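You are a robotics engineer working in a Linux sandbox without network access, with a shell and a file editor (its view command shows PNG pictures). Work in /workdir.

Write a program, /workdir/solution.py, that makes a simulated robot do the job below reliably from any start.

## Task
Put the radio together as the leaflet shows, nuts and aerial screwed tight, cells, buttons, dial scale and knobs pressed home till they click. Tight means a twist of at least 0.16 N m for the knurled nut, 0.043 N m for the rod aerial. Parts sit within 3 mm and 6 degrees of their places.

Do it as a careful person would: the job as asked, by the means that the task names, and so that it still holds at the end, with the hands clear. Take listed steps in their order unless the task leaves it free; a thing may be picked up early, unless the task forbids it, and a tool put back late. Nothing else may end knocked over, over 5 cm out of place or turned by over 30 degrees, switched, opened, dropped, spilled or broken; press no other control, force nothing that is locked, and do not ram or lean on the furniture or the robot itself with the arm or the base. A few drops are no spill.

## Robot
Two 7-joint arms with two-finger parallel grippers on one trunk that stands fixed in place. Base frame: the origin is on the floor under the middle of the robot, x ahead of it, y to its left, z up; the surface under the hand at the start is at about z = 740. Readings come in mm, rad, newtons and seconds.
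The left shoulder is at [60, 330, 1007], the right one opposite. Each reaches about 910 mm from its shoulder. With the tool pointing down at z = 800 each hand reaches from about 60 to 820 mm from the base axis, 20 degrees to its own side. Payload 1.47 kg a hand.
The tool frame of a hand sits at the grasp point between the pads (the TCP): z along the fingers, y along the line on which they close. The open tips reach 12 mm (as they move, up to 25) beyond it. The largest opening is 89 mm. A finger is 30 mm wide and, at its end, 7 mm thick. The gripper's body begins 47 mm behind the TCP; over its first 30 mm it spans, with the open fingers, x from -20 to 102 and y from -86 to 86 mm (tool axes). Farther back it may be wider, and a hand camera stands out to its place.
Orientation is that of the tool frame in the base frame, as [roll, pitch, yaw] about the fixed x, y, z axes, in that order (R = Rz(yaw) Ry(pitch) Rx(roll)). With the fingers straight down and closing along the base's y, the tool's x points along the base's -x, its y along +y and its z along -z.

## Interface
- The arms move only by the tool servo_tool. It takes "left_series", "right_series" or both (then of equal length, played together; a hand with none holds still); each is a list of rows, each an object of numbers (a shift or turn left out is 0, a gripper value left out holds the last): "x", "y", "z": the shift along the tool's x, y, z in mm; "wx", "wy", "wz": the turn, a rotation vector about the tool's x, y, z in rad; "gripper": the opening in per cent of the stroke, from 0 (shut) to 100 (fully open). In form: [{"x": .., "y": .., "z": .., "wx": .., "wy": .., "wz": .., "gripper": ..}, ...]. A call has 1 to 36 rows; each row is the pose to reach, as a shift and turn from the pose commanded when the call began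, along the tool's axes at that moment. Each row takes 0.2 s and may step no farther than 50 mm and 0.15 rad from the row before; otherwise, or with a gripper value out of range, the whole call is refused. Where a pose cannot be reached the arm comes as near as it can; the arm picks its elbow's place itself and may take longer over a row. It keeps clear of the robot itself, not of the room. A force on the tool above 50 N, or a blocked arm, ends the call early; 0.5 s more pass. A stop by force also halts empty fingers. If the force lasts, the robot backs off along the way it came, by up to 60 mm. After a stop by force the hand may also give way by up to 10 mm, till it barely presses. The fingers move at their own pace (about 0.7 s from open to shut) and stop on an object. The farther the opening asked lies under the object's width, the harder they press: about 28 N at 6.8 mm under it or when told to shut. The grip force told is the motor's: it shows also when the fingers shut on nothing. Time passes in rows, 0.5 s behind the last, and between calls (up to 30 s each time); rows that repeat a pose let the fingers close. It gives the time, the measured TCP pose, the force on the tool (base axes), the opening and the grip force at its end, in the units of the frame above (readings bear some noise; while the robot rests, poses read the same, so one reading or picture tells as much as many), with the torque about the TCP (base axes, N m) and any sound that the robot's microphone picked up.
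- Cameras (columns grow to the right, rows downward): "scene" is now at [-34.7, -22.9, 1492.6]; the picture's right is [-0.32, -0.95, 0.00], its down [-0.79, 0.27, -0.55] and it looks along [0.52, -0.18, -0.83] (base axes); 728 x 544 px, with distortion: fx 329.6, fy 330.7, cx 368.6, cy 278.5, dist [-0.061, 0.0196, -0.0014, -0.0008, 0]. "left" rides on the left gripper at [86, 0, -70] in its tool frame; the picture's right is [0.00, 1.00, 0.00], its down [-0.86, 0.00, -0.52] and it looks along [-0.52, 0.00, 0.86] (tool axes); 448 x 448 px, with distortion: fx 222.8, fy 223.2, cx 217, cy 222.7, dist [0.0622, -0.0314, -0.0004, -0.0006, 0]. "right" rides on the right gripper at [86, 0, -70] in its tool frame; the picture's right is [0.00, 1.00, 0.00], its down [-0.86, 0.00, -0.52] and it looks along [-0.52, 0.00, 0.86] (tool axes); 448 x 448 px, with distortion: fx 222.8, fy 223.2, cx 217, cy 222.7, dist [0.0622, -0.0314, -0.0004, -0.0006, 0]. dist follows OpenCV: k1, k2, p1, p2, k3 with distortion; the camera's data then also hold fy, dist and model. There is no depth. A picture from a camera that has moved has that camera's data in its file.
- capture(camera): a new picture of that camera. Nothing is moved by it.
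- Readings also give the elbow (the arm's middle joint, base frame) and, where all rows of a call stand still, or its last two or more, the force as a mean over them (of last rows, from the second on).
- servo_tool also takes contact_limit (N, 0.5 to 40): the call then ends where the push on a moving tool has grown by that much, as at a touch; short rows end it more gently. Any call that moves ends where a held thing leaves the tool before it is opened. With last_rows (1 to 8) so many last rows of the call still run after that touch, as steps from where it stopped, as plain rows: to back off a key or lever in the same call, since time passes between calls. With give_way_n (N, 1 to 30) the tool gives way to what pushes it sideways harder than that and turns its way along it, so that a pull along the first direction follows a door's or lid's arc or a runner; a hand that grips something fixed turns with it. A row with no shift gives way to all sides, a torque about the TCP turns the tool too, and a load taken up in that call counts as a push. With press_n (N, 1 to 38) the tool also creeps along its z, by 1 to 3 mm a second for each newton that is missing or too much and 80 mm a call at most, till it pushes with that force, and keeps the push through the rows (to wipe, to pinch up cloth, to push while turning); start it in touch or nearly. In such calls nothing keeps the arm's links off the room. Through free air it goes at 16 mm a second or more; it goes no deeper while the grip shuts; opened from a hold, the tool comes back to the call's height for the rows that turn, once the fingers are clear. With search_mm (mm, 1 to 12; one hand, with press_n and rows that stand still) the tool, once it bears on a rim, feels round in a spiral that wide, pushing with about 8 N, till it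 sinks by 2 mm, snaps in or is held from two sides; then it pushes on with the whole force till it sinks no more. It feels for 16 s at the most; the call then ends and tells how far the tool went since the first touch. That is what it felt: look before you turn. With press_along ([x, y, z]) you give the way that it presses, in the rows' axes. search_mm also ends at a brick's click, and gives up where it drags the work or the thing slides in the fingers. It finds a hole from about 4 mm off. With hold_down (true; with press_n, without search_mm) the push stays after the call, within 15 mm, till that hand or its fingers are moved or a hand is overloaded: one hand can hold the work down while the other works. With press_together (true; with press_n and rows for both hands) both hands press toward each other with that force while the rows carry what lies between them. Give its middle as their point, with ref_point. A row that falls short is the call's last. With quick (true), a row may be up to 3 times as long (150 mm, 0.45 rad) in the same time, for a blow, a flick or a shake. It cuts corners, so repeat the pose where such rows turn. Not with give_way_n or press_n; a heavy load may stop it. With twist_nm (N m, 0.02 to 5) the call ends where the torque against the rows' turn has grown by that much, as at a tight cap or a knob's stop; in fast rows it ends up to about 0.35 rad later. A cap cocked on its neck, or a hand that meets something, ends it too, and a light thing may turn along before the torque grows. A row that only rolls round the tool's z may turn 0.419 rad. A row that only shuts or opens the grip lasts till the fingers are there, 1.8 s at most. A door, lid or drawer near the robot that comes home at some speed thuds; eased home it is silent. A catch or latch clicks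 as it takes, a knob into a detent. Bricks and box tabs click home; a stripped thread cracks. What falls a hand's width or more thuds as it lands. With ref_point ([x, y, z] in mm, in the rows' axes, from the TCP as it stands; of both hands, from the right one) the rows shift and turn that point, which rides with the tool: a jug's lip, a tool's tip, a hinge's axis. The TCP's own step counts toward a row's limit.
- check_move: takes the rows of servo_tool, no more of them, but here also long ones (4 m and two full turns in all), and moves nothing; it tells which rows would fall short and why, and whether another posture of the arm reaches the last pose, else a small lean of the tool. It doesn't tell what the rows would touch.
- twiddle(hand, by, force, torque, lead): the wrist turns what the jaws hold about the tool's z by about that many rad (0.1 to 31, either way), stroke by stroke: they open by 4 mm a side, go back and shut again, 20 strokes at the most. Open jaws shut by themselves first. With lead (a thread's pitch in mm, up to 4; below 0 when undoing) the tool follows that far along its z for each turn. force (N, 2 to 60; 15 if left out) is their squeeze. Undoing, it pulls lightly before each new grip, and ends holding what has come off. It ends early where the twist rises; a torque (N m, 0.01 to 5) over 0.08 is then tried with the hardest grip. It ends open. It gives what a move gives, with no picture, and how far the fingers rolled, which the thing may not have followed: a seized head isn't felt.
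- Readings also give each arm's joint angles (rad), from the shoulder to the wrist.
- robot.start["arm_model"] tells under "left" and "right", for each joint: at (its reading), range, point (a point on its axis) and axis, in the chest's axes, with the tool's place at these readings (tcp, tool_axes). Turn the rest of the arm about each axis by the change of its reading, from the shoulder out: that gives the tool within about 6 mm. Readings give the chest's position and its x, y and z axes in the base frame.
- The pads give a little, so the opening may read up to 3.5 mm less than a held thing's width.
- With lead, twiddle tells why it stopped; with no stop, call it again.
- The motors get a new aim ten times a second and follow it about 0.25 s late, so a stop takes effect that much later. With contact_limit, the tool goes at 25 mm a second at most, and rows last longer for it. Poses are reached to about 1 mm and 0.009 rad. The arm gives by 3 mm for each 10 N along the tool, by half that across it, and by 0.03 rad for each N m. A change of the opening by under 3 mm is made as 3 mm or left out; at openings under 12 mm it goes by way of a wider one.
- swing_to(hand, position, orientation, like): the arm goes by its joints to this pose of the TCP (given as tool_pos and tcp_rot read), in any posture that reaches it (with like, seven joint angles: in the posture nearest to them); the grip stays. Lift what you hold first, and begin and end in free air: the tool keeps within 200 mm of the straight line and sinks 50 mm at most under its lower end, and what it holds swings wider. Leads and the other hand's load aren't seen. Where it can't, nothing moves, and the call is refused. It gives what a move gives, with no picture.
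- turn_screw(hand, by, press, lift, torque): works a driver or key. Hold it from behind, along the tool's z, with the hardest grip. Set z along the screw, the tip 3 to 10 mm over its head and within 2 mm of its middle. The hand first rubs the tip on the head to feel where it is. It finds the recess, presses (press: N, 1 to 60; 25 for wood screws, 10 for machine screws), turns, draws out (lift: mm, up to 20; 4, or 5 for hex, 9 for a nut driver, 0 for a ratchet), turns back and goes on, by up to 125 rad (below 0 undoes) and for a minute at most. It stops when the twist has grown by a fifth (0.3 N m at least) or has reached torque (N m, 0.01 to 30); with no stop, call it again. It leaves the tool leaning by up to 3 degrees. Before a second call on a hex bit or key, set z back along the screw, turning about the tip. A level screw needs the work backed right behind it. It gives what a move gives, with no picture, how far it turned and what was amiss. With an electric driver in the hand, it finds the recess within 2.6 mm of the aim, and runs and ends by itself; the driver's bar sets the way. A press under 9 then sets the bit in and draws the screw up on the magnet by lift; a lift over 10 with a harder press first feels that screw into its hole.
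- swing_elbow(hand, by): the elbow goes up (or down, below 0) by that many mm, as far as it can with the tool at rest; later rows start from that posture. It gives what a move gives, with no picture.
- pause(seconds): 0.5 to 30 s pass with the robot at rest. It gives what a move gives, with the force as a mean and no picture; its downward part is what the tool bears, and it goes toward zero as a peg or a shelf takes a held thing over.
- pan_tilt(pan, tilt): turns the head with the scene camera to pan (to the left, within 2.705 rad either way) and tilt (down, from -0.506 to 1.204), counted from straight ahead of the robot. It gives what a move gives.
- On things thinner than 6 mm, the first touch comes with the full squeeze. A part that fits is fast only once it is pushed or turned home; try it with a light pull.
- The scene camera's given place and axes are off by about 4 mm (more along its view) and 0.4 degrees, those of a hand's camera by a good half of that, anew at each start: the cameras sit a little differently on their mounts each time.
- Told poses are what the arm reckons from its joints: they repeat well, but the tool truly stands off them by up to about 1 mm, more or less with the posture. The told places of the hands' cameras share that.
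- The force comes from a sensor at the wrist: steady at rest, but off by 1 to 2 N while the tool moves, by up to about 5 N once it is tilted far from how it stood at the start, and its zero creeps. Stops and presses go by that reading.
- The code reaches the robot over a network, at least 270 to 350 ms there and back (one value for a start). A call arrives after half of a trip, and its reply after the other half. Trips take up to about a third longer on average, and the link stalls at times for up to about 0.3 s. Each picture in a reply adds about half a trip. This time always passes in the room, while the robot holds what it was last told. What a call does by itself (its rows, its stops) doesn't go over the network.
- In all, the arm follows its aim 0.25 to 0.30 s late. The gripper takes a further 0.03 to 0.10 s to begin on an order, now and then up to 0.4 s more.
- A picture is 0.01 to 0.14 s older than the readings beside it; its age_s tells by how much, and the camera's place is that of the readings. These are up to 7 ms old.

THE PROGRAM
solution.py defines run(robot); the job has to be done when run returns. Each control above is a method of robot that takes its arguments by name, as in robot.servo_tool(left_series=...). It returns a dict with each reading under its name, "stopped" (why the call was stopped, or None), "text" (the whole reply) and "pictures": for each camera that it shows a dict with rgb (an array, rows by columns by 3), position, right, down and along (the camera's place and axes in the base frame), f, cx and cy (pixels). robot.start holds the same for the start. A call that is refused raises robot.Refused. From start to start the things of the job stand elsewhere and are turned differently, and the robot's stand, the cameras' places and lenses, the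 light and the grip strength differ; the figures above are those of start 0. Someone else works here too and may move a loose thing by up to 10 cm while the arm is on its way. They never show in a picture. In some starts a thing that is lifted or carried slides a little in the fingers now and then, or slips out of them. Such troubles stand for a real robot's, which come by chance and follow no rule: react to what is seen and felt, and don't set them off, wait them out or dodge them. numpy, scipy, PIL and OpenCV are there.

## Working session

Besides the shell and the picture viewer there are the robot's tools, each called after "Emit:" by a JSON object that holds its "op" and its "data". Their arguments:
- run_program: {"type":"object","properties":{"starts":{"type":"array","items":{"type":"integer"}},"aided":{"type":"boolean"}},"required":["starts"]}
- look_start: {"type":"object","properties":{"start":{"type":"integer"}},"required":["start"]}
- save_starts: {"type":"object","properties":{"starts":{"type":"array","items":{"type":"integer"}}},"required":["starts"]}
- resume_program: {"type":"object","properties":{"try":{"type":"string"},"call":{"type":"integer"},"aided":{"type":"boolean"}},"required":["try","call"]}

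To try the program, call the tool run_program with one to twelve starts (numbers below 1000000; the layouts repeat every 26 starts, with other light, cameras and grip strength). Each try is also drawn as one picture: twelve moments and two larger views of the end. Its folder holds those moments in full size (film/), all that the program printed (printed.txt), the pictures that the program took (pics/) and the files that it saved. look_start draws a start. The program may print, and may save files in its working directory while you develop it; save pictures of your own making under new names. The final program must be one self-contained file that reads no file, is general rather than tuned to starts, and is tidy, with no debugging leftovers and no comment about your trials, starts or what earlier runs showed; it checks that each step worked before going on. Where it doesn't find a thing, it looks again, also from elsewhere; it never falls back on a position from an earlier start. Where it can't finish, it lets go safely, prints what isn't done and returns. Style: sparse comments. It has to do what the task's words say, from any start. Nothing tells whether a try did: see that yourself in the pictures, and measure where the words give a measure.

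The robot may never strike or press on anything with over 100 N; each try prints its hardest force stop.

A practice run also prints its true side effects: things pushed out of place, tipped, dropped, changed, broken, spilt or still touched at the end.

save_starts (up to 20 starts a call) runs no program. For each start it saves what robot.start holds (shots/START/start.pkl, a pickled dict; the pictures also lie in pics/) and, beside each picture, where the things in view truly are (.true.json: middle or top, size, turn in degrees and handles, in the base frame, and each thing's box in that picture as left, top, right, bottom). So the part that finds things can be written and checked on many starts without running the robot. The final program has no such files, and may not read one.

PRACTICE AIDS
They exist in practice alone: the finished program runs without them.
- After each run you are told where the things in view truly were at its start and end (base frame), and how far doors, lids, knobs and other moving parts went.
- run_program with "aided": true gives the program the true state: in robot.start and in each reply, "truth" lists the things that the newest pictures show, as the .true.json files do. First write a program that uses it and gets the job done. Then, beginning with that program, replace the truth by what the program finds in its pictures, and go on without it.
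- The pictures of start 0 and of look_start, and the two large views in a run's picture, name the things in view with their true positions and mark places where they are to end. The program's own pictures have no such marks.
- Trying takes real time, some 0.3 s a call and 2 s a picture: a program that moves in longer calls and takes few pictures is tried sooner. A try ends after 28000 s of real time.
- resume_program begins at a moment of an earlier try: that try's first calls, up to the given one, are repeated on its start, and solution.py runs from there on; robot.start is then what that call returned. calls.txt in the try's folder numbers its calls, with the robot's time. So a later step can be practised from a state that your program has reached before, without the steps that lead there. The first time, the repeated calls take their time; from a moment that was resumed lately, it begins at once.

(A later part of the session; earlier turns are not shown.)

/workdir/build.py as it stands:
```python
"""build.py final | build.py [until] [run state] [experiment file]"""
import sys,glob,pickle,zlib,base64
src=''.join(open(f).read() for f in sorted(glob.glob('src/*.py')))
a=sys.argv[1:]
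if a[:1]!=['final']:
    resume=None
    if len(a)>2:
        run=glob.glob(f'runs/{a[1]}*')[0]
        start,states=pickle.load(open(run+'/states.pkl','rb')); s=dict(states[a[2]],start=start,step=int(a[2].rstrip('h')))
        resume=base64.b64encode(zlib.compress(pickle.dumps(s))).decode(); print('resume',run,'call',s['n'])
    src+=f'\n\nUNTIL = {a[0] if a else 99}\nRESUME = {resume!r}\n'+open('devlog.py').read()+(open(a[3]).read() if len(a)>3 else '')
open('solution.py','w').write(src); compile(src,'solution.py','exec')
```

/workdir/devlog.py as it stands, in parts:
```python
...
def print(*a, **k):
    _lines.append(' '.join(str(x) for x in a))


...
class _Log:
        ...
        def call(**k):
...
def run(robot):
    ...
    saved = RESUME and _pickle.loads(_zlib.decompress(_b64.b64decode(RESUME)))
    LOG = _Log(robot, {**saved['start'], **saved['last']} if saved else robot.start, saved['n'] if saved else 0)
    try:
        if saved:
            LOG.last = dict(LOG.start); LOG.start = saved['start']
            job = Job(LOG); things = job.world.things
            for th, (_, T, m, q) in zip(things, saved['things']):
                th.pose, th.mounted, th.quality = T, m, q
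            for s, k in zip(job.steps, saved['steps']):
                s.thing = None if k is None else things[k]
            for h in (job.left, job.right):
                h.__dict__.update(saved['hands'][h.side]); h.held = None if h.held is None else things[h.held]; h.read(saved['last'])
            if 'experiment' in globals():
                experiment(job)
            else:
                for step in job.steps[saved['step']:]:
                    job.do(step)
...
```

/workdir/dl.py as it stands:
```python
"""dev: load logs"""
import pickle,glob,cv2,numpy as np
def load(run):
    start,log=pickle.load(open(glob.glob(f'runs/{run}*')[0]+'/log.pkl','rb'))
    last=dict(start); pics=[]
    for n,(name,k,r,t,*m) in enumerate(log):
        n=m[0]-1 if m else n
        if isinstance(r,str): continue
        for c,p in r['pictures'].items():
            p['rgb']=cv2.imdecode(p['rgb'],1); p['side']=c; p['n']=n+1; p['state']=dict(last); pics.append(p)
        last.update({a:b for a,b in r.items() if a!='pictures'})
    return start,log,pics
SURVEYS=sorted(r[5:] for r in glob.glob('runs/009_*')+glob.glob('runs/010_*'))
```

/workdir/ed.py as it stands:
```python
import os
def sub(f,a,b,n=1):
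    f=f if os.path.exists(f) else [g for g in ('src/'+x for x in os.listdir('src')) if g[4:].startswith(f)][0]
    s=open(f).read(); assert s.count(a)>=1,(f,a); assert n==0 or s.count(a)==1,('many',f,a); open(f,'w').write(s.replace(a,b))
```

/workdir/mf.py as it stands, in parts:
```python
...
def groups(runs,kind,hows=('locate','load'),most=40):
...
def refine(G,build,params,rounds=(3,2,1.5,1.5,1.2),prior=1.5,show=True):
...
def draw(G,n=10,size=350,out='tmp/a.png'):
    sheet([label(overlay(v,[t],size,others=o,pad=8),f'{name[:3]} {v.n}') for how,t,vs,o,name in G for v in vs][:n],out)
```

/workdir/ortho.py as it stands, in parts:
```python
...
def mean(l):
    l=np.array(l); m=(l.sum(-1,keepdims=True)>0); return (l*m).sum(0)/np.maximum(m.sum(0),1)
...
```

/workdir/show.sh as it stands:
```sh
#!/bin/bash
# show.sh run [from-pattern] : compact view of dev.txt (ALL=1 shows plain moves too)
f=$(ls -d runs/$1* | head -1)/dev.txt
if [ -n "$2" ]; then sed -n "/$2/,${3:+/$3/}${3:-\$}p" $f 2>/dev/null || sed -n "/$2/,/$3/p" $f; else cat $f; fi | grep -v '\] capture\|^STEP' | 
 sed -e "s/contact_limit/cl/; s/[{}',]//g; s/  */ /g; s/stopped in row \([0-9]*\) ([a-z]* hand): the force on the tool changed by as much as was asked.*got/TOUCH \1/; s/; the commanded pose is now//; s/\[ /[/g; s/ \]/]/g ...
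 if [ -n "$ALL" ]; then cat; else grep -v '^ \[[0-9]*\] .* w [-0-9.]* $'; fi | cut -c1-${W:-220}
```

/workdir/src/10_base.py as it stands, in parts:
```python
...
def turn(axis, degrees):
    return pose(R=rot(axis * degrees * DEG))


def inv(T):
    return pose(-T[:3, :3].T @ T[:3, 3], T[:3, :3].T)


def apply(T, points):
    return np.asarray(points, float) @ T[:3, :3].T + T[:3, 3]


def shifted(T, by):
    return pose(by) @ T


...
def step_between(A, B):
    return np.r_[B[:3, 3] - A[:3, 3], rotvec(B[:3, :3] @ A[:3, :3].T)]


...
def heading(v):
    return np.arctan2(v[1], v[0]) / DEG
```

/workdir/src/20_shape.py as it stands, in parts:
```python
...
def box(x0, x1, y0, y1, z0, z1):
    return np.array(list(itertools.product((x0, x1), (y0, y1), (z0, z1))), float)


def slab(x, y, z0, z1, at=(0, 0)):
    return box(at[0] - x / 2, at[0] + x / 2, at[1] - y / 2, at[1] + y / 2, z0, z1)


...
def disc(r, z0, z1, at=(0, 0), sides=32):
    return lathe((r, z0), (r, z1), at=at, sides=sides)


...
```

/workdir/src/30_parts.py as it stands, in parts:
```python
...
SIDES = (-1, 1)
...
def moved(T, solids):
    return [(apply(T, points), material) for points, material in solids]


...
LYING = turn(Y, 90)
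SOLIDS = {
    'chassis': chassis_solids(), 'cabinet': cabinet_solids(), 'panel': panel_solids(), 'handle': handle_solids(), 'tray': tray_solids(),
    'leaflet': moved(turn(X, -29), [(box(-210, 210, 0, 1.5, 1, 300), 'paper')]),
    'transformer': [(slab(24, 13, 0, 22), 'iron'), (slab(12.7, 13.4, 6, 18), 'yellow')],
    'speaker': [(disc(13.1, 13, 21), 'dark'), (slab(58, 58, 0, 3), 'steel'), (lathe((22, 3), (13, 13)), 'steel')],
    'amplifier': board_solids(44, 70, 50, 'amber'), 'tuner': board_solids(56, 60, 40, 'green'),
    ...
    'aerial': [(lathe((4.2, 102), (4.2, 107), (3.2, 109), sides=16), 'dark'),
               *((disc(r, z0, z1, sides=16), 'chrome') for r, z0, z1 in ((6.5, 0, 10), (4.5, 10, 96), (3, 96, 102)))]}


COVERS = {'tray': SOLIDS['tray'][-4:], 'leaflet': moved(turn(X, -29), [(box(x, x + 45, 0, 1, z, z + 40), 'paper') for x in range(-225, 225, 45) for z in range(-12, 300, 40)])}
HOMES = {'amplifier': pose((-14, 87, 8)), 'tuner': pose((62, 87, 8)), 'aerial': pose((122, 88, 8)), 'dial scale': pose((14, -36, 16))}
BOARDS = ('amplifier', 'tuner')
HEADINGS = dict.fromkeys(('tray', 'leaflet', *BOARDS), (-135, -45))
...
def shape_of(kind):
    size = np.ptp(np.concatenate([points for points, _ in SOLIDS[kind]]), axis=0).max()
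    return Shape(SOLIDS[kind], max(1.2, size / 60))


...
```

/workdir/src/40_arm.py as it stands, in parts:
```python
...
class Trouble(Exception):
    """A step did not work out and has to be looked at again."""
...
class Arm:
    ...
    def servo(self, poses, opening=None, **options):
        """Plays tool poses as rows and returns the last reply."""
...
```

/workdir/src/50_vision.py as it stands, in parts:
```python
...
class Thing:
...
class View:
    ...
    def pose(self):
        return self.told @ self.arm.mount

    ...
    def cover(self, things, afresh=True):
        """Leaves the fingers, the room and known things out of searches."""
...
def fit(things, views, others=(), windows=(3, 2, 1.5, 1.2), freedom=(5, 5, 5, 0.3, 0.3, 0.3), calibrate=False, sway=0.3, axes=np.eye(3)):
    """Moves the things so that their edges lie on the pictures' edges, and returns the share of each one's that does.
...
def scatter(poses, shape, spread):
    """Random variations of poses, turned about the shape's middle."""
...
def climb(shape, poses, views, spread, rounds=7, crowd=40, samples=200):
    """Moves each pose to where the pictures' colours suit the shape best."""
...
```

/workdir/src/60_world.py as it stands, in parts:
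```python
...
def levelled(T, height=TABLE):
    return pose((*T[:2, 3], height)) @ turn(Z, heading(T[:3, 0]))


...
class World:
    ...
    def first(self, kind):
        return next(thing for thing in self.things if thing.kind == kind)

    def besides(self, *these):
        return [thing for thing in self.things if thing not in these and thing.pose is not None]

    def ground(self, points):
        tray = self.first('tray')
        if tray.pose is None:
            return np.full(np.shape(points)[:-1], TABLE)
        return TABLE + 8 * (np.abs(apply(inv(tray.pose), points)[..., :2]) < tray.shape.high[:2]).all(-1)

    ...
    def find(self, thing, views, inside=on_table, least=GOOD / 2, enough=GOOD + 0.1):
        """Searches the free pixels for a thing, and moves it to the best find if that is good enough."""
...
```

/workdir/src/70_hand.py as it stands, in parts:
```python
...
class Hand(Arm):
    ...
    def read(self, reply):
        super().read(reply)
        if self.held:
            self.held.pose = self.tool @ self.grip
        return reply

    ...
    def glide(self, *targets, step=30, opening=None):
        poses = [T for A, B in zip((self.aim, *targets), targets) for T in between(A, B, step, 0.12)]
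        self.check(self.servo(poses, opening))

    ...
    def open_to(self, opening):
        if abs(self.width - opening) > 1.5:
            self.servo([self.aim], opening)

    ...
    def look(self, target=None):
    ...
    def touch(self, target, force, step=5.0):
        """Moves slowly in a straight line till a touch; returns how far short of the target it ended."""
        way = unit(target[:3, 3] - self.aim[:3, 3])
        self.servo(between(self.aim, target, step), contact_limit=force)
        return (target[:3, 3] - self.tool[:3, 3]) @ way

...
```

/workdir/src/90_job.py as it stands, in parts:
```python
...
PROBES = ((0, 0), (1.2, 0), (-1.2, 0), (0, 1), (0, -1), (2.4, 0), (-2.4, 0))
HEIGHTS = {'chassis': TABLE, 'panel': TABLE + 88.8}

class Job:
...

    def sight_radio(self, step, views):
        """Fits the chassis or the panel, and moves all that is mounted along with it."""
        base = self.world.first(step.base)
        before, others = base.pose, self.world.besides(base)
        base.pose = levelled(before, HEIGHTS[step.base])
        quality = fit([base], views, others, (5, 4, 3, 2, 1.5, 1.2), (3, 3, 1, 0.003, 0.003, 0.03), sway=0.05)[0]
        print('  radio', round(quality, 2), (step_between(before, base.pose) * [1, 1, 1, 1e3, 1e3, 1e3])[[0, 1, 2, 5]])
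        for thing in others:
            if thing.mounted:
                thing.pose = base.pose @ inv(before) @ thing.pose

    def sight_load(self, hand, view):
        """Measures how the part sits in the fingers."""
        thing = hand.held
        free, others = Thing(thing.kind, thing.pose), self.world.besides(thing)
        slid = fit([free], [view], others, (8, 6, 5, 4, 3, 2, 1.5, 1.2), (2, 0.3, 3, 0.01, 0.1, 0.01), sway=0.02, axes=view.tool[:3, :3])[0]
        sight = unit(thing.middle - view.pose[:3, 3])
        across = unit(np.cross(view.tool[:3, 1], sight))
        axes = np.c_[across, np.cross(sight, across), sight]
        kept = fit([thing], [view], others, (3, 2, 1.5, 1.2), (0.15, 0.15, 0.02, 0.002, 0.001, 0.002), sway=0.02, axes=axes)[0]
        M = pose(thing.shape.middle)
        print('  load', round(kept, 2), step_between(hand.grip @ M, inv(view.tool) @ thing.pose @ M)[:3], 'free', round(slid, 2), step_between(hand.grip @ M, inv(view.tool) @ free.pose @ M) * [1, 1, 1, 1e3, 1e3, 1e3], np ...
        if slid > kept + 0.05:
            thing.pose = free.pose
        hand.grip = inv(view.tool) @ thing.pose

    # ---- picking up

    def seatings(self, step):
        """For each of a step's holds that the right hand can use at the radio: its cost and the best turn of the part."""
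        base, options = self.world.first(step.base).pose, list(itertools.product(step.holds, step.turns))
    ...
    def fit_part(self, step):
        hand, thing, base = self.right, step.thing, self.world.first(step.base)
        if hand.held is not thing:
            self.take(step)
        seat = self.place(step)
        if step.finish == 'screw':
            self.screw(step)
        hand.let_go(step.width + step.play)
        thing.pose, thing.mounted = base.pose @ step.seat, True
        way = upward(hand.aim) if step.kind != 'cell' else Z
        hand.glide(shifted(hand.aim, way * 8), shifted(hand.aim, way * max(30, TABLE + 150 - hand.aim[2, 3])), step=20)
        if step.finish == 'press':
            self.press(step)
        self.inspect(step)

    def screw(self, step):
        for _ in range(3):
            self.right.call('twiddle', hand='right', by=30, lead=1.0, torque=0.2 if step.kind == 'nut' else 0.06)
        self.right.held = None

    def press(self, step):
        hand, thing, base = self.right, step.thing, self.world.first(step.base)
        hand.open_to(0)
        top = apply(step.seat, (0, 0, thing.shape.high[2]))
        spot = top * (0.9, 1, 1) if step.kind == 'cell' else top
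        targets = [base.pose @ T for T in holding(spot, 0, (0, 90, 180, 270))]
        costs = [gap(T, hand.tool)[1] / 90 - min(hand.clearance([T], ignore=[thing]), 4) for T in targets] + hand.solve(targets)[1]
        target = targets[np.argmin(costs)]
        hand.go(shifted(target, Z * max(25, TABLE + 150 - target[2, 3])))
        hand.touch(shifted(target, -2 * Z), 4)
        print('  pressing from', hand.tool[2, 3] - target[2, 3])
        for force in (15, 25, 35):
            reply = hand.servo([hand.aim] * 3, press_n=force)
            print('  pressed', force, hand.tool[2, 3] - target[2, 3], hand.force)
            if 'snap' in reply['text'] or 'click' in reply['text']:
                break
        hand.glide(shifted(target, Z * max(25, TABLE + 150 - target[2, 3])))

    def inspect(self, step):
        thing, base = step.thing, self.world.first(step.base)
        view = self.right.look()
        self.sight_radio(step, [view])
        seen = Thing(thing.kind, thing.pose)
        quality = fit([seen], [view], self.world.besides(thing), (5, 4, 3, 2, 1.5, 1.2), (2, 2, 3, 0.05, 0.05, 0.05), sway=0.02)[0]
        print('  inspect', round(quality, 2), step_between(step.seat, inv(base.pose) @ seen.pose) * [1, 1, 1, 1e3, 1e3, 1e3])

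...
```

```bash
cd /workdir && W=420 ./show.sh 020 | head -70; grep -c . runs/020_start0/dev.txt; cat runs/020_start0/printed.txt | tail -3
```

```text
=== 10 handle at call 384
 locate handle True 0.69 [645.26 -294.98 758.5] moved [1.67 1.04 0.] tilt 0.0
 [399] 715.7 servo r 6 cl: 2.5 [360.4 -540.6 790.9] F [0.8 0.2 -0.3] w 74.0 TOUCH 6
 locate handle True 0.69 [359.81 -540.78 758.5] moved [-0.38 -0.36 -0.4] tilt 0.0
 load 0.47 [-0.17 0.1 -0.13] free 0.56 [-0.46 -0.01 0.56 -0.22 23.18 5.37] 1.3
 radio 0.71 [0.27 0.22 1.01 3.42]
 load 0.56 [0.01 -0.09 0.01] free 0.57 [0.07 -0.02 -0.13 -9.27 0.67 -1.7] 1.2
 radio 0.7 [0.08 0.08 0.02 -0.65]
 at entry 0 0 [0.43 0.12 -0.04 0.01 3.74 2.16]
 down 0.1 [0.14 -0.11 0.06 -2.01 8.72 0.11] [0.5 0. 2.4]
 radio 0.69 [0.23 -0.27 0.02 0.75]
 inspect 0.64 [-0.47 0.11 -1.4 -2.05 6.36 2.28]
=== 11 nut at call 423
 locate nut True 0.49 [709.95 -270.41 746.58] moved [-1.44 -0.2 0.] tilt 0.0
 load 0.51 [0.05 -0.04 0.05] free 0.69 [-1.81 -0.05 2.46 -1.99 19.74 0.07] 1.3
 radio 0.61 [-0.52 0.06 -0.35 -0.08]
 load 0.67 [0.04 0.03 0.04] free 0.67 [1.18 0.04 -1.04 -1.14 14.02 0.15] 1.4
 radio 0.66 [0.51 -0.02 0.37 -0.27]
 at entry 0 0 [0.18 -0.01 -0.1 -0.43 -2.43 4.01]
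 down -0.4 [0.07 0.48 -0.4 1.57 -2.43 5.01] [0.8 0.5 1.]
 [444] 841.5 twidd r by: 30 lead: 1.0 torque: 0.2 [562.5 -211.4 878.3] F [1.4 0.6 -0.3] w 34.0 fingers rolled: 18.326 | strokes: 7
 [445] 910.3 twidd r by: 30 lead: 1.0 torque: 0.2 [562.9 -211.5 875.4] F [1.4 0.9 -0.1] w 32.7 fingers rolled: 18.85 | strokes: 7
 [446] 941.9 twidd r by: 30 lead: 1.0 torque: 0.2 [563.6 -211.6 875.0] F [1.1 0.9 -0.5] w 33.5 fingers rolled: 3.194 | strokes: 4 | stopped: the twist at the wrist rose to the torque asked for
 radio 0.21 [-1.6 -2.49 -0.86 -14.9]
 inspect 0.81 [-2.46 -0.98 -2.56 24.96 -8.01 4.65]
=== 12 nut at call 449
 locate nut True 0.73 [404.77 -104.58 746.58] moved [-0.64 -0.71 0.] tilt 0.0
 load 0.53 [-0.06 -0.04 -0.05] free 0.67 [-1.38 -0.06 1.46 0.59 28.33 0.05] 1.6
 radio 0.4 [-3.31 1.26 0.99 -45.55]
 load 0.68 [0. -0.02 0.] free 0.68 [0.07 -0.03 -0.05 1.91 3.29 -0.07] 1.5
 radio 0.69 [-0.82 0.82 -0.1 -22.08]
 at entry 0 0 [0.67 0.48 0.57 0.06 -1.32 0.61]
 down -0.0 [0.37 0.35 -0.03 0.06 -1.32 2.61] [0. 0.9 2.7]
 [471] 1035.0 twidd r by: 30 lead: 1.0 torque: 0.2 [546.1 -361.4 879.0] F [0.8 0.7 -0.4] w 33.5 fingers rolled: 18.5 | strokes: 7
 [472] 1104.7 twidd r by: 30 lead: 1.0 torque: 0.2 [544.4 -363.5 876.5] F [1.1 0.5 -0.1] w 32.4 fingers rolled: 18.85 | strokes: 7
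 [473] 1135.7 twidd r by: 30 lead: 1.0 torque: 0.2 [544.8 -364.1 875.6] F [1.2 0.4 0.2] w 32.4 fingers rolled: 3.194 | strokes: 4 | stopped: the twist at the wrist rose to the torque asked for
 radio 0.35 [-1.09 -2.88 0.14 -28.15]
 inspect 0.81 [0.84 -3.5 -3.17 31.65 -0.66 0.62]
126
real 756 cpu 6 calls 476 in calls 751
```

```bash
cd /workdir && cat > q.py <<'E'
from mf import *
G=groups(['020'],'nut'); print([g[0] for g in G])
refine(G,lambda r,R,a,b,h:[(disc(r,0,a,sides=16),'brass'),(disc(R,a,b),'brass'),(disc(h,b,b+.15,sides=16),'plain')],dict(r=5.3,R=11,a=4,b=13,h=3.2))
H=groups(['018','019'],'rod'); print([g[0] for g in H])
refine(H,lambda r,R,a,b:moved(LYING,[(disc(R,-a,a,sides=24),'copper'),(disc(r,-b,b,sides=24),'dark')]),dict(r=5,R=6.4,a=23,b=50))
K=groups(['020'],'handle'); print([g[0] for g in K])
def handle(L,W,z0,z1,w,t,e,f,g,hx,hr):
    solids=[(slab(L,W,z0,z1),'brown')]
    for s in SIDES:
        solids+=[(box(s*f,s*e,-w/2,w/2,0,t),'steel'),(disc(hr,t,t+.15,(s*hx,0),16),'plain'),(np.array([(s*x,y,z) for x,z in((f,0),(f+2,t),(g+2.5,32),(g,32)) for y in(-w/2,w/2)]),'steel')]
    return solids
refine(K,handle,dict(L=73.5,W=15.6,z0=31,z1=37,w=16,t=3.7,e=86,f=47.6,g=33,hx=75,hr=3.2),prior=.7)
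draw(G+H[1:3]+K[1:3],18,300)
E
python3 q.py; cat > e7.py <<'E'
def experiment(job):
    h = job.right; step = job.steps[12]; thing = step.thing; base = job.world.first('panel')
    def tq(r): return np.array(r['right_wrist_torque'])
    h.open_to(34)
    T = h.aim.copy(); T[2, 3] = 875.3
    h.touch(T, 4)
    r = h.servo([h.aim] * 3); print('  open', tq(r), r['text'][-50:])
    r = h.servo([h.aim] * 4, 0); print('  shut', tq(r), h.squeeze)
    for k in range(14):
        r = h.servo([h.aim @ turn(Z, 1.0)] * 3); print('  ', k, tq(r), round(heading(h.tool[:3, 0]), 2), h.force)
    r = h.servo([h.aim] * 3, 34); print('  open', tq(r))
    h.glide(shifted(h.aim, 40 * Z)); job.sight_radio(step, [h.look()]); job.sight_radio(step, [h.look()])
E
python3 build.py 14 020 13 e7.py
```

```text
['locate', 'load', 'load', 'locate', 'load', 'load']
3 0.699 {'r': 5.3, 'R': 10.91, 'a': 3.74, 'b': 12.87, 'h': 3.13}
2 0.71 {'r': 5.3, 'R': 10.88, 'a': 3.69, 'b': 12.89, 'h': 3.12}
1.5 0.713 {'r': 5.3, 'R': 10.87, 'a': 3.69, 'b': 12.91, 'h': 3.12}
1.5 0.713 {'r': 5.3, 'R': 10.86, 'a': 3.69, 'b': 12.92, 'h': 3.11}
1.2 0.712 {'r': 5.3, 'R': 10.86, 'a': 3.7, 'b': 12.93, 'h': 3.11}
sd [1.5  0.05 0.45 0.42 0.05]
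['locate', 'locate', 'load', 'load', 'load', 'load']
3 0.634 {'r': 5.03, 'R': 6.25, 'a': 23.33, 'b': 50.08}
2 0.667 {'r': 5.01, 'R': 6.18, 'a': 23.37, 'b': 50.07}
1.5 0.674 {'r': 5.0, 'R': 6.14, 'a': 23.38, 'b': 50.06}
1.5 0.676 {'r': 4.99, 'R': 6.12, 'a': 23.38, 'b': 50.04}
1.2 0.672 {'r': 4.99, 'R': 6.12, 'a': 23.36, 'b': 50.03}
sd [0.02 0.03 0.08 0.1 ]
['locate', 'locate', 'load', 'load']
3 0.626 {'L': 73.57, 'W': 15.66, 'z0': 30.96, 'z1': 36.58, 'w': 15.97, 't': 3.96, 'e': 86.0, 'f': 47.75, 'g': 32.61, 'hx': 75.04, 'hr': 3.26}
2 0.626 {'L': 73.37, 'W': 15.71, 'z0': 31.32, 'z1': 36.74, 'w': 16.05, 't': 4.32, 'e': 85.89, 'f': 47.93, 'g': 32.65, 'hx': 74.92, 'hr': 3.26}
1.5 0.633 {'L': 73.24, 'W': 15.77, 'z0': 31.45, 'z1': 36.63, 'w': 16.2, 't': 4.43, 'e': 85.89, 'f': 48.15, 'g': 32.67, 'hx': 74.89, 'hr': 3.26}
1.5 0.64 {'L': 73.22, 'W': 15.82, 'z0': 31.62, 'z1': 36.5, 'w': 16.27, 't': 4.49, 'e': 85.92, 'f': 48.27, 'g': 32.69, 'hx': 74.89, 'hr': 3.27}
1.2 0.646 {'L': 73.24, 'W': 15.85, 'z0': 31.7, 'z1': 36.48, 'w': 16.35, 't': 4.47, 'e': 85.95, 'f': 48.26, 'g': 32.71, 'hx': 74.9, 'hr': 3.27}
sd [0.18 0.06 0.25 0.21 0.06 0.24 0.15 0.31 0.28 0.13 0.04]
resume runs/020_start0 call 476
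```

View /workdir/tmp/a.png

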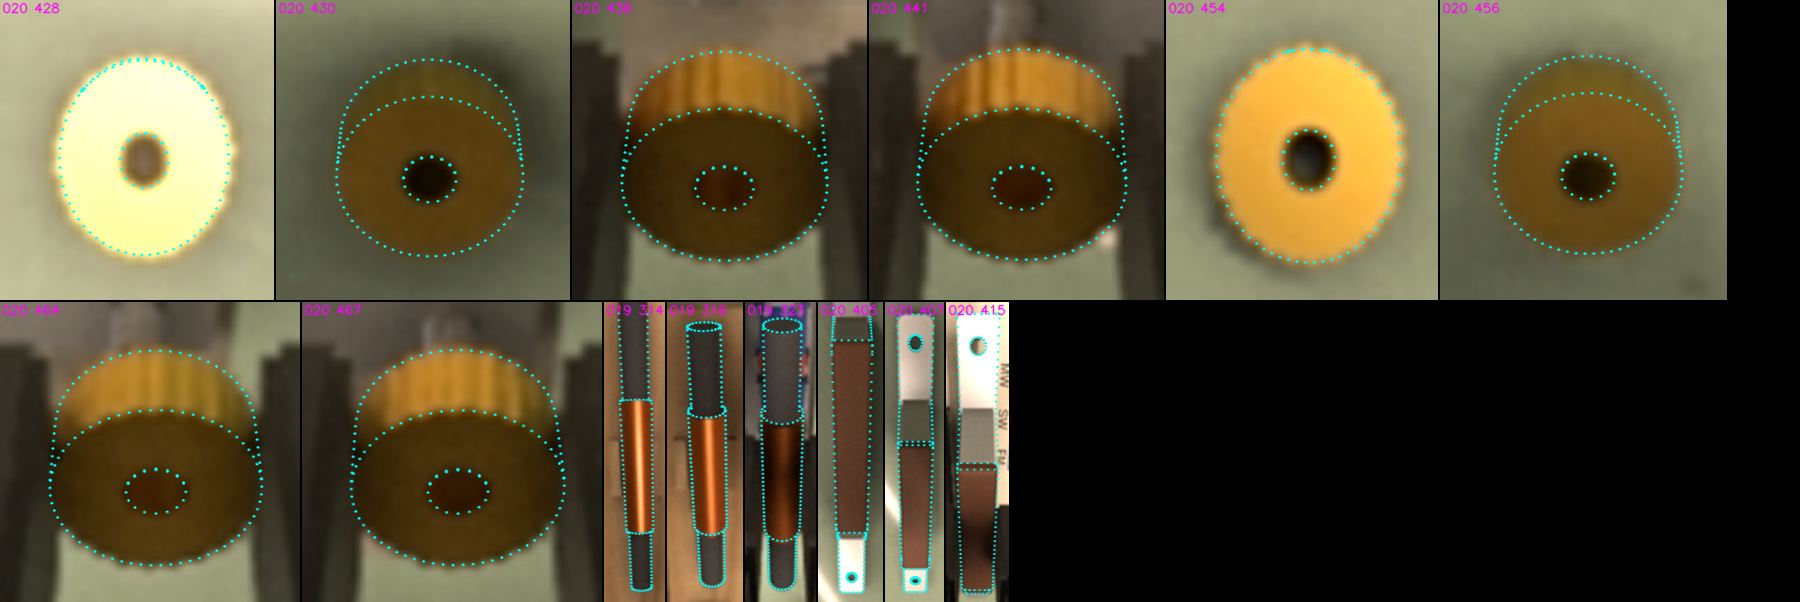

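Emit:
{"op": "resume_program", "data": {"try": "020_start0", "call": 476}}

```text
start 0: the program ran to its end; ended at 1171 s after 22 calls; force stops 0; side effects: none; picture: runs/021_start0/film.png
truly, at the start (base frame, mm): radio chassis middle [556.0, -286.0, 796.0], turned -90.0 degrees; transformer middle [701.0, 112.0, 755.0], turned -24.0 degrees; square speaker middle [278.0, -59.0, 750.0], turned -140.0 degrees; amplifier board middle [654.0, -13.0, 783.0], turned -90.0 degrees; tuner board middle [655.0, -89.0, 778.0], turned -90.0 degrees; ferrite rod middle [534.0, 65.0, 754.0], turned -90.0 degrees; radio cabinet middle [683.0, -544.0, 784.0], turned -123.0 degrees; control panel middle [489.0, -553.0, 750.0], turned 86.0 degrees; carrying handle middle [645.0, -295.0, 758.0], turned -90.0 degrees; radio cell middle [759.0, 71.0, 753.0], turned 39.0 degrees; radio cell middle [374.0, 96.0, 753.0], turned 59.0 degrees; radio cell middle [620.0, 113.0, 761.0], turned -40.0 degrees; knurled nut middle [711.0, -270.0, 746.0], turned 161.0 degrees; knurled nut middle [405.0, -104.0, 746.0], turned 156.0 degrees; red band button middle [602.0, -67.0, 754.0], turned -171.0 degrees; yellow band button middle [708.0, -129.0, 746.0], turned -19.0 degrees
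truly, at the end (base frame, mm): radio chassis middle [560.0, -291.0, 796.0], turned -103.0 degrees; radio cabinet middle [560.0, -290.0, 790.0], turned 77.0 degrees; control panel middle [560.0, -291.0, 839.0], turned -103.0 degrees; carrying handle middle [560.0, -291.0, 856.0], turned 77.0 degrees; knurled nut middle [577.0, -218.0, 848.0], turned -26.0 degrees; knurled nut middle [542.0, -364.0, 848.0], turned -84.0 degrees; red band button middle [598.0, -67.0, 754.0], turned -170.0 degrees; yellow band button middle [708.0, -129.0, 746.0], turned -19.0 degrees; blue band button middle [460.0, -216.0, 746.0], turned -106.0 degrees; volume knob middle [458.0, -291.0, 748.0], turned 166.0 degrees; tuning knob middle [494.0, 176.0, 748.0], turned -134.0 degrees; dial scale middle [530.0, -41.0, 758.0], turned -90.0 degrees; rod aerial middle [653.0, -149.0, 802.0], turned -90.0 degrees; battery carton middle [455.0, 518.0, 748.0], turned -95.0 degrees; leaflet middle [870.0, -192.0, 873.0], turned -89.0 degrees; radio parts board middle [565.0, -27.0, 757.0], turned -90.0 degrees
truly, parts that move: brown return box right front ear turns from 90 (shut) to 0 (open) degrees: -0 at the start, -0 to -0 on the way, -0 at the end
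real 84 cpu 1 calls 498 in calls 83
```

```bash
cd /workdir && ./show.sh 021 | cut -c1-120; python3 - <<'E'
import dl
start,log,pics=dl.load('020')
print([r['right_wrist_torque'] for name,k,r,t,n in log if name!='capture'][-12:])
print([r['text'] for name,k,r,t,n in log if n==473][0][-700:])
E
```

```text
 open [-0.05 0.2 0.] [0.0 0.0 1.0]]
head pan tilt: [-0.328 0.988]
 shut [-0.05 0.16 -0.02] 27.7
 0 [-0.04 0.24 0.16] 0.0 [1.6 0.1 -0.1]
 1 [-0.12 0.22 0.24] -0.8 [1.4 0.5 0.1]
 2 [-0.12 0.21 0.2] -1.89 [1.3 0.5 0.2]
 3 [-0.15 0.22 0.21] -2.92 [1.2 0.7 -0.1]
 4 [-0.14 0.24 0.2] -3.9 [1.2 0.9 0.2]
 5 [-0.11 0.29 0.25] -4.93 [1.4 0.7 0.6]
 6 [-0.15 0.29 0.25] -5.79 [1.3 1. 0.2]
 7 [-0.13 0.27 0.24] -6.82 [1.1 0.8 0.1]
 8 [-0.02 0.24 0.16] -8.14 [1.1 1.1 -0.3]
 9 [-0.07 0.19 0.13] -8.88 [0.8 1. -0.1]
 10 [-0.15 0.19 0.18] -9.91 [0.8 1.1 -0.1]
 11 [-0.13 0.26 0.14] -10.89 [1.6 3.1 0.]
 12 [-0.15 0.2 0.2] -11.8 [0.6 0.6 0.]
 13 [-0.15 0.17 0.24] -12.78 [0.5 1.4 0.]
 open [-0.12 0.18 0.01]
 radio 0.22 [-0.55 -2.59 -1.12 -16.92]
 radio 0.21 [0.11 -0.22 0.54 -2.06]
[[-0.12, 0.15, -0.03], [-0.03, 0.15, -0.01], [-0.08, 0.1, -0.01], [-0.1, 0.15, 0.0], [-0.12, 0.2, -0.01], [-0.12, 0.19, -0.01], [-0.12, 0.2, -0.01], [-0.13, 0.14, -0.01], [-0.09, 0.18, 0.0], [-0.07, 0.2, 0.01], [-0.08, 0.19, 0.0], [-0.14, 0.14, 0.0]]
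1.6
left_grasp_force: 0.0
left_joint angles: [-0.363, -0.757, -0.019, 2.405, -0.014, 1.496, -0.028]
left_elbow: [-92.8, 273.2, 1255.9]
right_tool_pos: [544.8, -364.1, 875.6]
right_tcp_rot: [-3.13, 0.037, 0.014]
right_force: [1.2, 0.4, 0.2]
right_mean force: [1.18, 0.47, 0.11]
right_wrist_torque: [-0.07, 0.2, 0.01]
right_gripper_width: 32.4
right_grasp_force: 0.1
right_joint angles: [-0.051, 0.188, -0.024, 2.077, 0.017, 0.915, -0.098]
right_elbow: [166.0, -337.0, 1285.0]
chest position: [-0.0, 0.0, 1007.2]
chest axes: [[1.0, 0.0, 0.0], [0.0, 1.0, 0.0], [0.0, 0.0, 1.0]]
head pan, tilt: [-0.328, 0.988]
fingers rolled: 3.194
strokes: 4
stopped: the twist at the wrist rose to the torque asked for
```

```bash
cd /workdir && cat > e7.py <<'E'
def experiment(job):
    h = job.right; step = job.steps[12]; thing = step.thing; base = job.world.first('panel')
    def tq(r): return np.array(r['right_wrist_torque'])
    h.open_to(34)
    T = h.aim.copy(); T[2, 3] = 875.3
    h.touch(T, 4)
    r = h.servo([h.aim] * 4, 0); print('  shut', tq(r), h.squeeze)
    r = h.servo([h.aim] * 3, press_n=14); print('  press', tq(r), h.force, h.tool[:3, 3])
    for k in range(22):
        r = h.servo([h.aim @ turn(Z, 2.0)] * 3, press_n=14); print('  ', k, tq(r)[2], round(heading(h.tool[:3, 0]), 2), h.force, h.tool[:3, 3], 'crack' in r['text'])
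        if 'crack' in r['text']: break
    r = h.servo([h.aim] * 3, 34); print('  open', tq(r))
    h.glide(shifted(h.aim, 40 * Z))
E
python3 build.py 14 020 13 e7.py; cat > q.py <<'E'
from ed import sub
sub('30',"[(disc(5.3, 0, 4, sides=16), 'brass'), (disc(11, 4, 13), 'brass'), (disc(3.2, 13, 13.15, sides=16), 'plain')]","[(disc(5.3, 0, 3.8, sides=16), 'brass'), (disc(10.87, 3.8, 13), 'brass'), (disc(3.1, 13, 13.15, sides=16), 'plain')]")
sub('30',"[(disc(6.4, -23, 23, sides=24), 'copper')","[(disc(6.15, -23.35, 23.35, sides=24), 'copper')")
sub('30',"slab(73.5, 15.6, 31, 37)","slab(73.3, 15.8, 31.7, 36.7)")
sub('30',"(slab(38.4, 16, 0, 3.7, (s * 66.8, 0)), 'steel'), (disc(3.2, 3.7, 3.85, (s * 75, 0), 16), 'plain')","(slab(38, 16.2, 0, 4, (s * 67, 0)), 'steel'), (disc(3.25, 4, 4.15, (s * 75, 0), 16), 'plain')")
sub('30',"((47.6, 0), (49.6, 3.7), (35.5, 32), (33, 32)) for y in (-8, 8)","((48, 0), (50, 4), (35.2, 32), (32.7, 32)) for y in (-8.1, 8.1)")
E
python3 q.py
```

```text
resume runs/020_start0 call 476
```

Emit:
{"op": "resume_program", "data": {"try": "020_start0", "call": 476}}

```text
start 0: the program ran to its end; ended at 1182 s after 28 calls; force stops 0; side effects: none; picture: runs/022_start0/film.png
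truly, at the start (base frame, mm): radio chassis middle [556.0, -286.0, 796.0], turned -90.0 degrees; transformer middle [701.0, 112.0, 755.0], turned -24.0 degrees; square speaker middle [278.0, -59.0, 750.0], turned -140.0 degrees; amplifier board middle [654.0, -13.0, 783.0], turned -90.0 degrees; tuner board middle [655.0, -89.0, 778.0], turned -90.0 degrees; ferrite rod middle [534.0, 65.0, 754.0], turned -90.0 degrees; radio cabinet middle [683.0, -544.0, 784.0], turned -123.0 degrees; control panel middle [489.0, -553.0, 750.0], turned 86.0 degrees; carrying handle middle [645.0, -295.0, 758.0], turned -90.0 degrees; radio cell middle [759.0, 71.0, 753.0], turned 39.0 degrees; radio cell middle [374.0, 96.0, 753.0], turned 59.0 degrees; radio cell middle [620.0, 113.0, 761.0], turned -40.0 degrees; knurled nut middle [711.0, -270.0, 746.0], turned 161.0 degrees; knurled nut middle [405.0, -104.0, 746.0], turned 156.0 degrees; red band button middle [602.0, -67.0, 754.0], turned -171.0 degrees; yellow band button middle [708.0, -129.0, 746.0], turned -19.0 degrees
truly, at the end (base frame, mm): radio chassis middle [555.0, -289.0, 796.0], turned -97.0 degrees; radio cabinet middle [555.0, -289.0, 790.0], turned 83.0 degrees; control panel middle [555.0, -290.0, 839.0], turned -97.0 degrees; carrying handle middle [555.0, -289.0, 856.0], turned 83.0 degrees; knurled nut middle [565.0, -215.0, 848.0], turned -20.0 degrees; knurled nut middle [545.0, -364.0, 848.0], turned -77.0 degrees; red band button middle [598.0, -67.0, 754.0], turned -170.0 degrees; yellow band button middle [708.0, -129.0, 746.0], turned -19.0 degrees; blue band button middle [460.0, -216.0, 746.0], turned -106.0 degrees; volume knob middle [458.0, -291.0, 748.0], turned 166.0 degrees;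 tuning knob middle [494.0, 176.0, 748.0], turned -134.0 degrees; dial scale middle [530.0, -41.0, 758.0], turned -90.0 degrees; rod aerial middle [653.0, -149.0, 802.0], turned -90.0 degrees; battery carton middle [455.0, 518.0, 748.0], turned -95.0 degrees; leaflet middle [870.0, -192.0, 873.0], turned -89.0 degrees; radio parts board middle [565.0, -27.0, 757.0], turned -90.0 degrees
real 146 cpu 0 calls 504 in calls 145
```

```bash
cd /workdir && ./show.sh 022 | cut -c1-160
```

```text
 shut [-0.03 0.19 -0.04] 28.6
 press [-0.13 0.3 0.08] [-5.4 0.8 15.2] [545.8 -364.3 875.2]
 0 0.15 -0.97 [-3. 0.2 14.3] [546. -364.3 874.9] False
 1 0.16 -2.92 [-2.4 0.2 13.9] [546.3 -364.4 874.8] False
 2 0.2 -4.53 [-1.9 1.2 14.] [546.5 -364.5 874.6] False
 3 0.13 -7.1 [-1.5 1.5 13.3] [546.6 -364.5 873.9] False
 4 0.14 -8.88 [-1.5 0.9 13.1] [546.9 -364.4 873.7] False
 5 0.13 -11.0 [-0.6 0.8 15.] [547. -364.8 873.3] False
 6 0.14 -12.78 [-0.8 -0.7 13.5] [547. -364.8 873.] False
 7 0.1 -15.01 [0.2 0.4 12.7] [547.1 -364.8 872.4] False
 8 0.09 -16.96 [-0.8 -0.4 12.8] [547.2 -364.9 871.9] False
 9 0.08 -18.91 [-1. -0.1 14.1] [547.3 -364.9 871.6] False
 10 0.05 -21.37 [0.8 -0.9 14.5] [547.4 -364.9 871.2] False
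 11 0.02 -23.38 [-1.2 0. 15.] [547.4 -365.1 871.1] False
 12 -0.04 -25.5 [-1.6 0.2 15.] [547.3 -365.2 870.7] False
 13 0.01 -27.1 [0.2 -0.3 14.1] [547.6 -364.9 870.3] False
 14 0.09 -29.28 [1.3 -0.9 12.8] [547.4 -365. 869.9] False
 15 0.12 -31.23 [0.6 -1. 14.] [547.3 -365.4 869.2] False
 16 0.14 -33.0 [0.6 -1.2 14.] [547.2 -365.5 868.9] False
 17 0.14 -35.18 [-0.6 0. 13.3] [547.3 -365.3 868.6] False
 18 0.12 -37.18 [0.3 -0.5 13.2] [547.2 -365.3 868.1] False
 19 0.13 -39.13 [1. -0.9 13.4] [546.9 -365.4 867.2] False
 20 0.2 -40.79 [1. -1. 12.7] [547. -365.4 866.9] False
 21 0.25 -42.91 [-1.6 -1.2 13.5] [546.8 -365.3 866.8] False
 open [-0.07 0.15 0.01]
```

```bash
cd /workdir && cat > q.py <<'E'
from ed import sub
s=open('src/90_job.py').read()
a=s.index("    def sight_radio"); b=s.index("    def sight_load")
s=s[:a]+'''    def sight_radio(self, step, views):
        """Fits the chassis or the panel, and moves all that is mounted along with it."""
        base = self.world.first(step.base)
        before, others = base.pose, self.world.besides(base)

        def attempt(T):
            for _ in range(3):
                self.world.move_radio(base, levelled(T, HEIGHTS[step.base]))
                seen = Thing(base.kind, base.pose, base.shape)
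                quality = fit([seen], views, others, (5, 4, 3, 2, 1.5, 1.2), (3, 3, 0.3, 0.003, 0.003, 0.03), sway=0.05)[0]
                T = seen.pose
                if np.abs(apply(T, base.shape.corners) - apply(base.pose, base.shape.corners)).max() < 2:
                    break
            return quality, T

        quality, T = attempt(before)
        for spread, enough in (((8, 8, 0, 0, 0, 0.08), max(0.42, 0.8 * base.quality)), ((40, 40, 0, 0, 0, 0.25), 0.33)):
            if quality < enough:
                for view in views:
                    view.cover([thing for thing in others if not thing.mounted])
                starts = scatter(np.tile(levelled(before, HEIGHTS[step.base]), (5, 1, 1)), base.shape, spread)
                quality, T = max([(quality + 0.02, T), *map(attempt, climb(base.shape, starts, views, spread, 10, 30, 500))], key=lambda find: find[0])
                print('  radio searched', round(quality, 2))
        self.world.move_radio(base, T if quality > 0.3 else before)
        print('  radio', round(quality, 2), (step_between(before, base.pose) * [1, 1, 1, 1e3, 1e3, 1e3])[[0, 1, 2, 5]])
        if quality <= 0.3:
            raise Trouble('the radio is not where it was')
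        base.quality = quality

'''+s[b:]
a=s.index("    def screw"); b=s.index("    def press")
s=s[:a]+'''    def screw(self, step):
        hand, twist = self.right, TWISTS[step.kind]
        hand.held = None
        for _ in range(5):
            if hand.call('twiddle', hand='right', by=30, lead=1.0, torque=twist)['stopped']:
                break
        rest = self.twist_felt(hand.aim)
        hand.servo([hand.aim] * 3, 0)
        for _ in range(10):
            felt = self.twist_felt(hand.aim @ turn(Z, 1.5)) - rest
            print('  twist', round(felt, 3))
            if felt > 1.2 * twist + 0.01:
                break

    def twist_felt(self, target):
        replies = [self.right.servo([target] * 2), *(self.right.call('pause', seconds=0.5) for _ in range(2))]
        self.right.aim = target
        return np.mean([reply['right_wrist_torque'][2] for reply in replies])

'''+s[b:]
s=s.replace("HEIGHTS = {","TWISTS = {'nut': 0.16, 'aerial': 0.043}\nHEIGHTS = {")
s=s.replace("""        if step.finish == 'press':
            self.press(step)
        self.inspect(step)
""","""        if step.finish == 'press':
            self.press(step)
        self.inspect(step)
        if step.kind == 'cabinet':
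            self.world.close_up()
""")
open('src/90_job.py','w').write(s)
sub('60',"    def ground(self","""    def move_radio(self, base, T):
        change = T @ inv(base.pose)
        for thing in self.besides():
            if thing.mounted:
                thing.pose = change @ thing.pose

    def close_up(self):
        \"\"\"From here on the chassis stands for itself with the cabinet on, and what is inside is out of sight.\"\"\"
        for thing in self.besides(self.first('chassis')):
            thing.pose = None if thing.mounted else thing.pose
        self.first('chassis').shape = shape_of('case')

    def ground(self""")
sub('30',"\n\nCOVERS = ","SOLIDS['case'] = [*moved(pose(6 * Z), SOLIDS['cabinet']), SOLIDS['chassis'][0], *SOLIDS['chassis'][-2:]]\n\nCOVERS = ")
sub('30',"(3, 96, 102)))]}\nSOLIDS","(3, 96, 102)))]}\nSOLIDS")
sub('devlog.py',"            for s, k in zip(job.steps","            if job.world.first('cabinet').mounted: job.world.close_up() if job.world.first('cabinet').pose is not None and not job.world.first('panel').mounted else setattr(job.world.first('chassis'), 'shape', shape_of('case'))\n            for s, k in zip(job.steps")
E
python3 q.py; sed -n '/aerial.: \[(lathe/,/^COVERS/p' src/30_parts.py; python3 build.py 20 020 13
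```

```text
    'aerial': [(lathe((4.2, 102), (4.2, 107), (3.2, 109), sides=16), 'dark'),
               *((disc(r, z0, z1, sides=16), 'chrome') for r, z0, z1 in ((6.5, 0, 10), (4.5, 10, 96), (3, 96, 102)))]}
SOLIDS['case'] = [*moved(pose(6 * Z), SOLIDS['cabinet']), SOLIDS['chassis'][0], *SOLIDS['chassis'][-2:]]

COVERS = {'tray': SOLIDS['tray'][-4:], 'leaflet': moved(turn(X, -29), [(box(x, x + 45, 0, 1, z, z + 40), 'paper') for x in range(-225, 225, 45) for z in range(-12, 300, 40)])}
resume runs/020_start0 call 476
```

Emit:
{"op": "resume_program", "data": {"try": "020_start0", "call": 476}}

```text
start 0: the program ran to its end; ended at 1391 s after 171 calls; force stops 0; side effects: none; picture: runs/023_start0/film.png
truly, at the start (base frame, mm): radio chassis middle [556.0, -286.0, 796.0], turned -90.0 degrees; transformer middle [701.0, 112.0, 755.0], turned -24.0 degrees; square speaker middle [278.0, -59.0, 750.0], turned -140.0 degrees; amplifier board middle [654.0, -13.0, 783.0], turned -90.0 degrees; tuner board middle [655.0, -89.0, 778.0], turned -90.0 degrees; ferrite rod middle [534.0, 65.0, 754.0], turned -90.0 degrees; radio cabinet middle [683.0, -544.0, 784.0], turned -123.0 degrees; control panel middle [489.0, -553.0, 750.0], turned 86.0 degrees; carrying handle middle [645.0, -295.0, 758.0], turned -90.0 degrees; radio cell middle [759.0, 71.0, 753.0], turned 39.0 degrees; radio cell middle [374.0, 96.0, 753.0], turned 59.0 degrees; radio cell middle [620.0, 113.0, 761.0], turned -40.0 degrees; knurled nut middle [711.0, -270.0, 746.0], turned 161.0 degrees; knurled nut middle [405.0, -104.0, 746.0], turned 156.0 degrees; red band button middle [602.0, -67.0, 754.0], turned -171.0 degrees; yellow band button middle [708.0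, -129.0, 746.0], turned -19.0 degrees
truly, at the end (base frame, mm): radio chassis middle [554.0, -288.0, 796.0], turned -97.0 degrees; radio cabinet middle [554.0, -288.0, 790.0], turned 83.0 degrees; control panel middle [554.0, -288.0, 839.0], turned -97.0 degrees; carrying handle middle [554.0, -288.0, 856.0], turned 83.0 degrees; knurled nut middle [564.0, -214.0, 848.0], turned -21.0 degrees; knurled nut middle [544.0, -362.0, 848.0], turned -74.0 degrees; red band button middle [590.0, -238.0, 845.0], turned -176.0 degrees; yellow band button middle [586.0, -264.0, 845.0], turned -75.0 degrees; blue band button middle [583.0, -290.0, 845.0], turned 117.0 degrees; volume knob middle [458.0, -291.0, 748.0], turned 166.0 degrees; tuning knob middle [494.0, 176.0, 748.0], turned -134.0 degrees; dial scale middle [533.0, -39.0, 758.0], turned -89.0 degrees; rod aerial middle [653.0, -149.0, 802.0], turned -90.0 degrees; radio parts board middle [565.0, -27.0, 757.0], turned -90.0 degrees; battery carton middle [455.0, 518.0, 748.0], turned -95.0 degrees; leaflet middle [870.0, -192.0, 873.0], turned -89.0 degrees
truly, parts that move: brown return box right front ear turns from 90 (shut) to 0 (open) degrees: -0 at the start, -0 to -0 on the way, -0 at the end
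 fingers found {self.width} mm, not the {thing.kind}')
<run_path>.Trouble: the fingers found 0.0 mm, not the dial scale

real 212 cpu 14 calls 647 in calls 198
```

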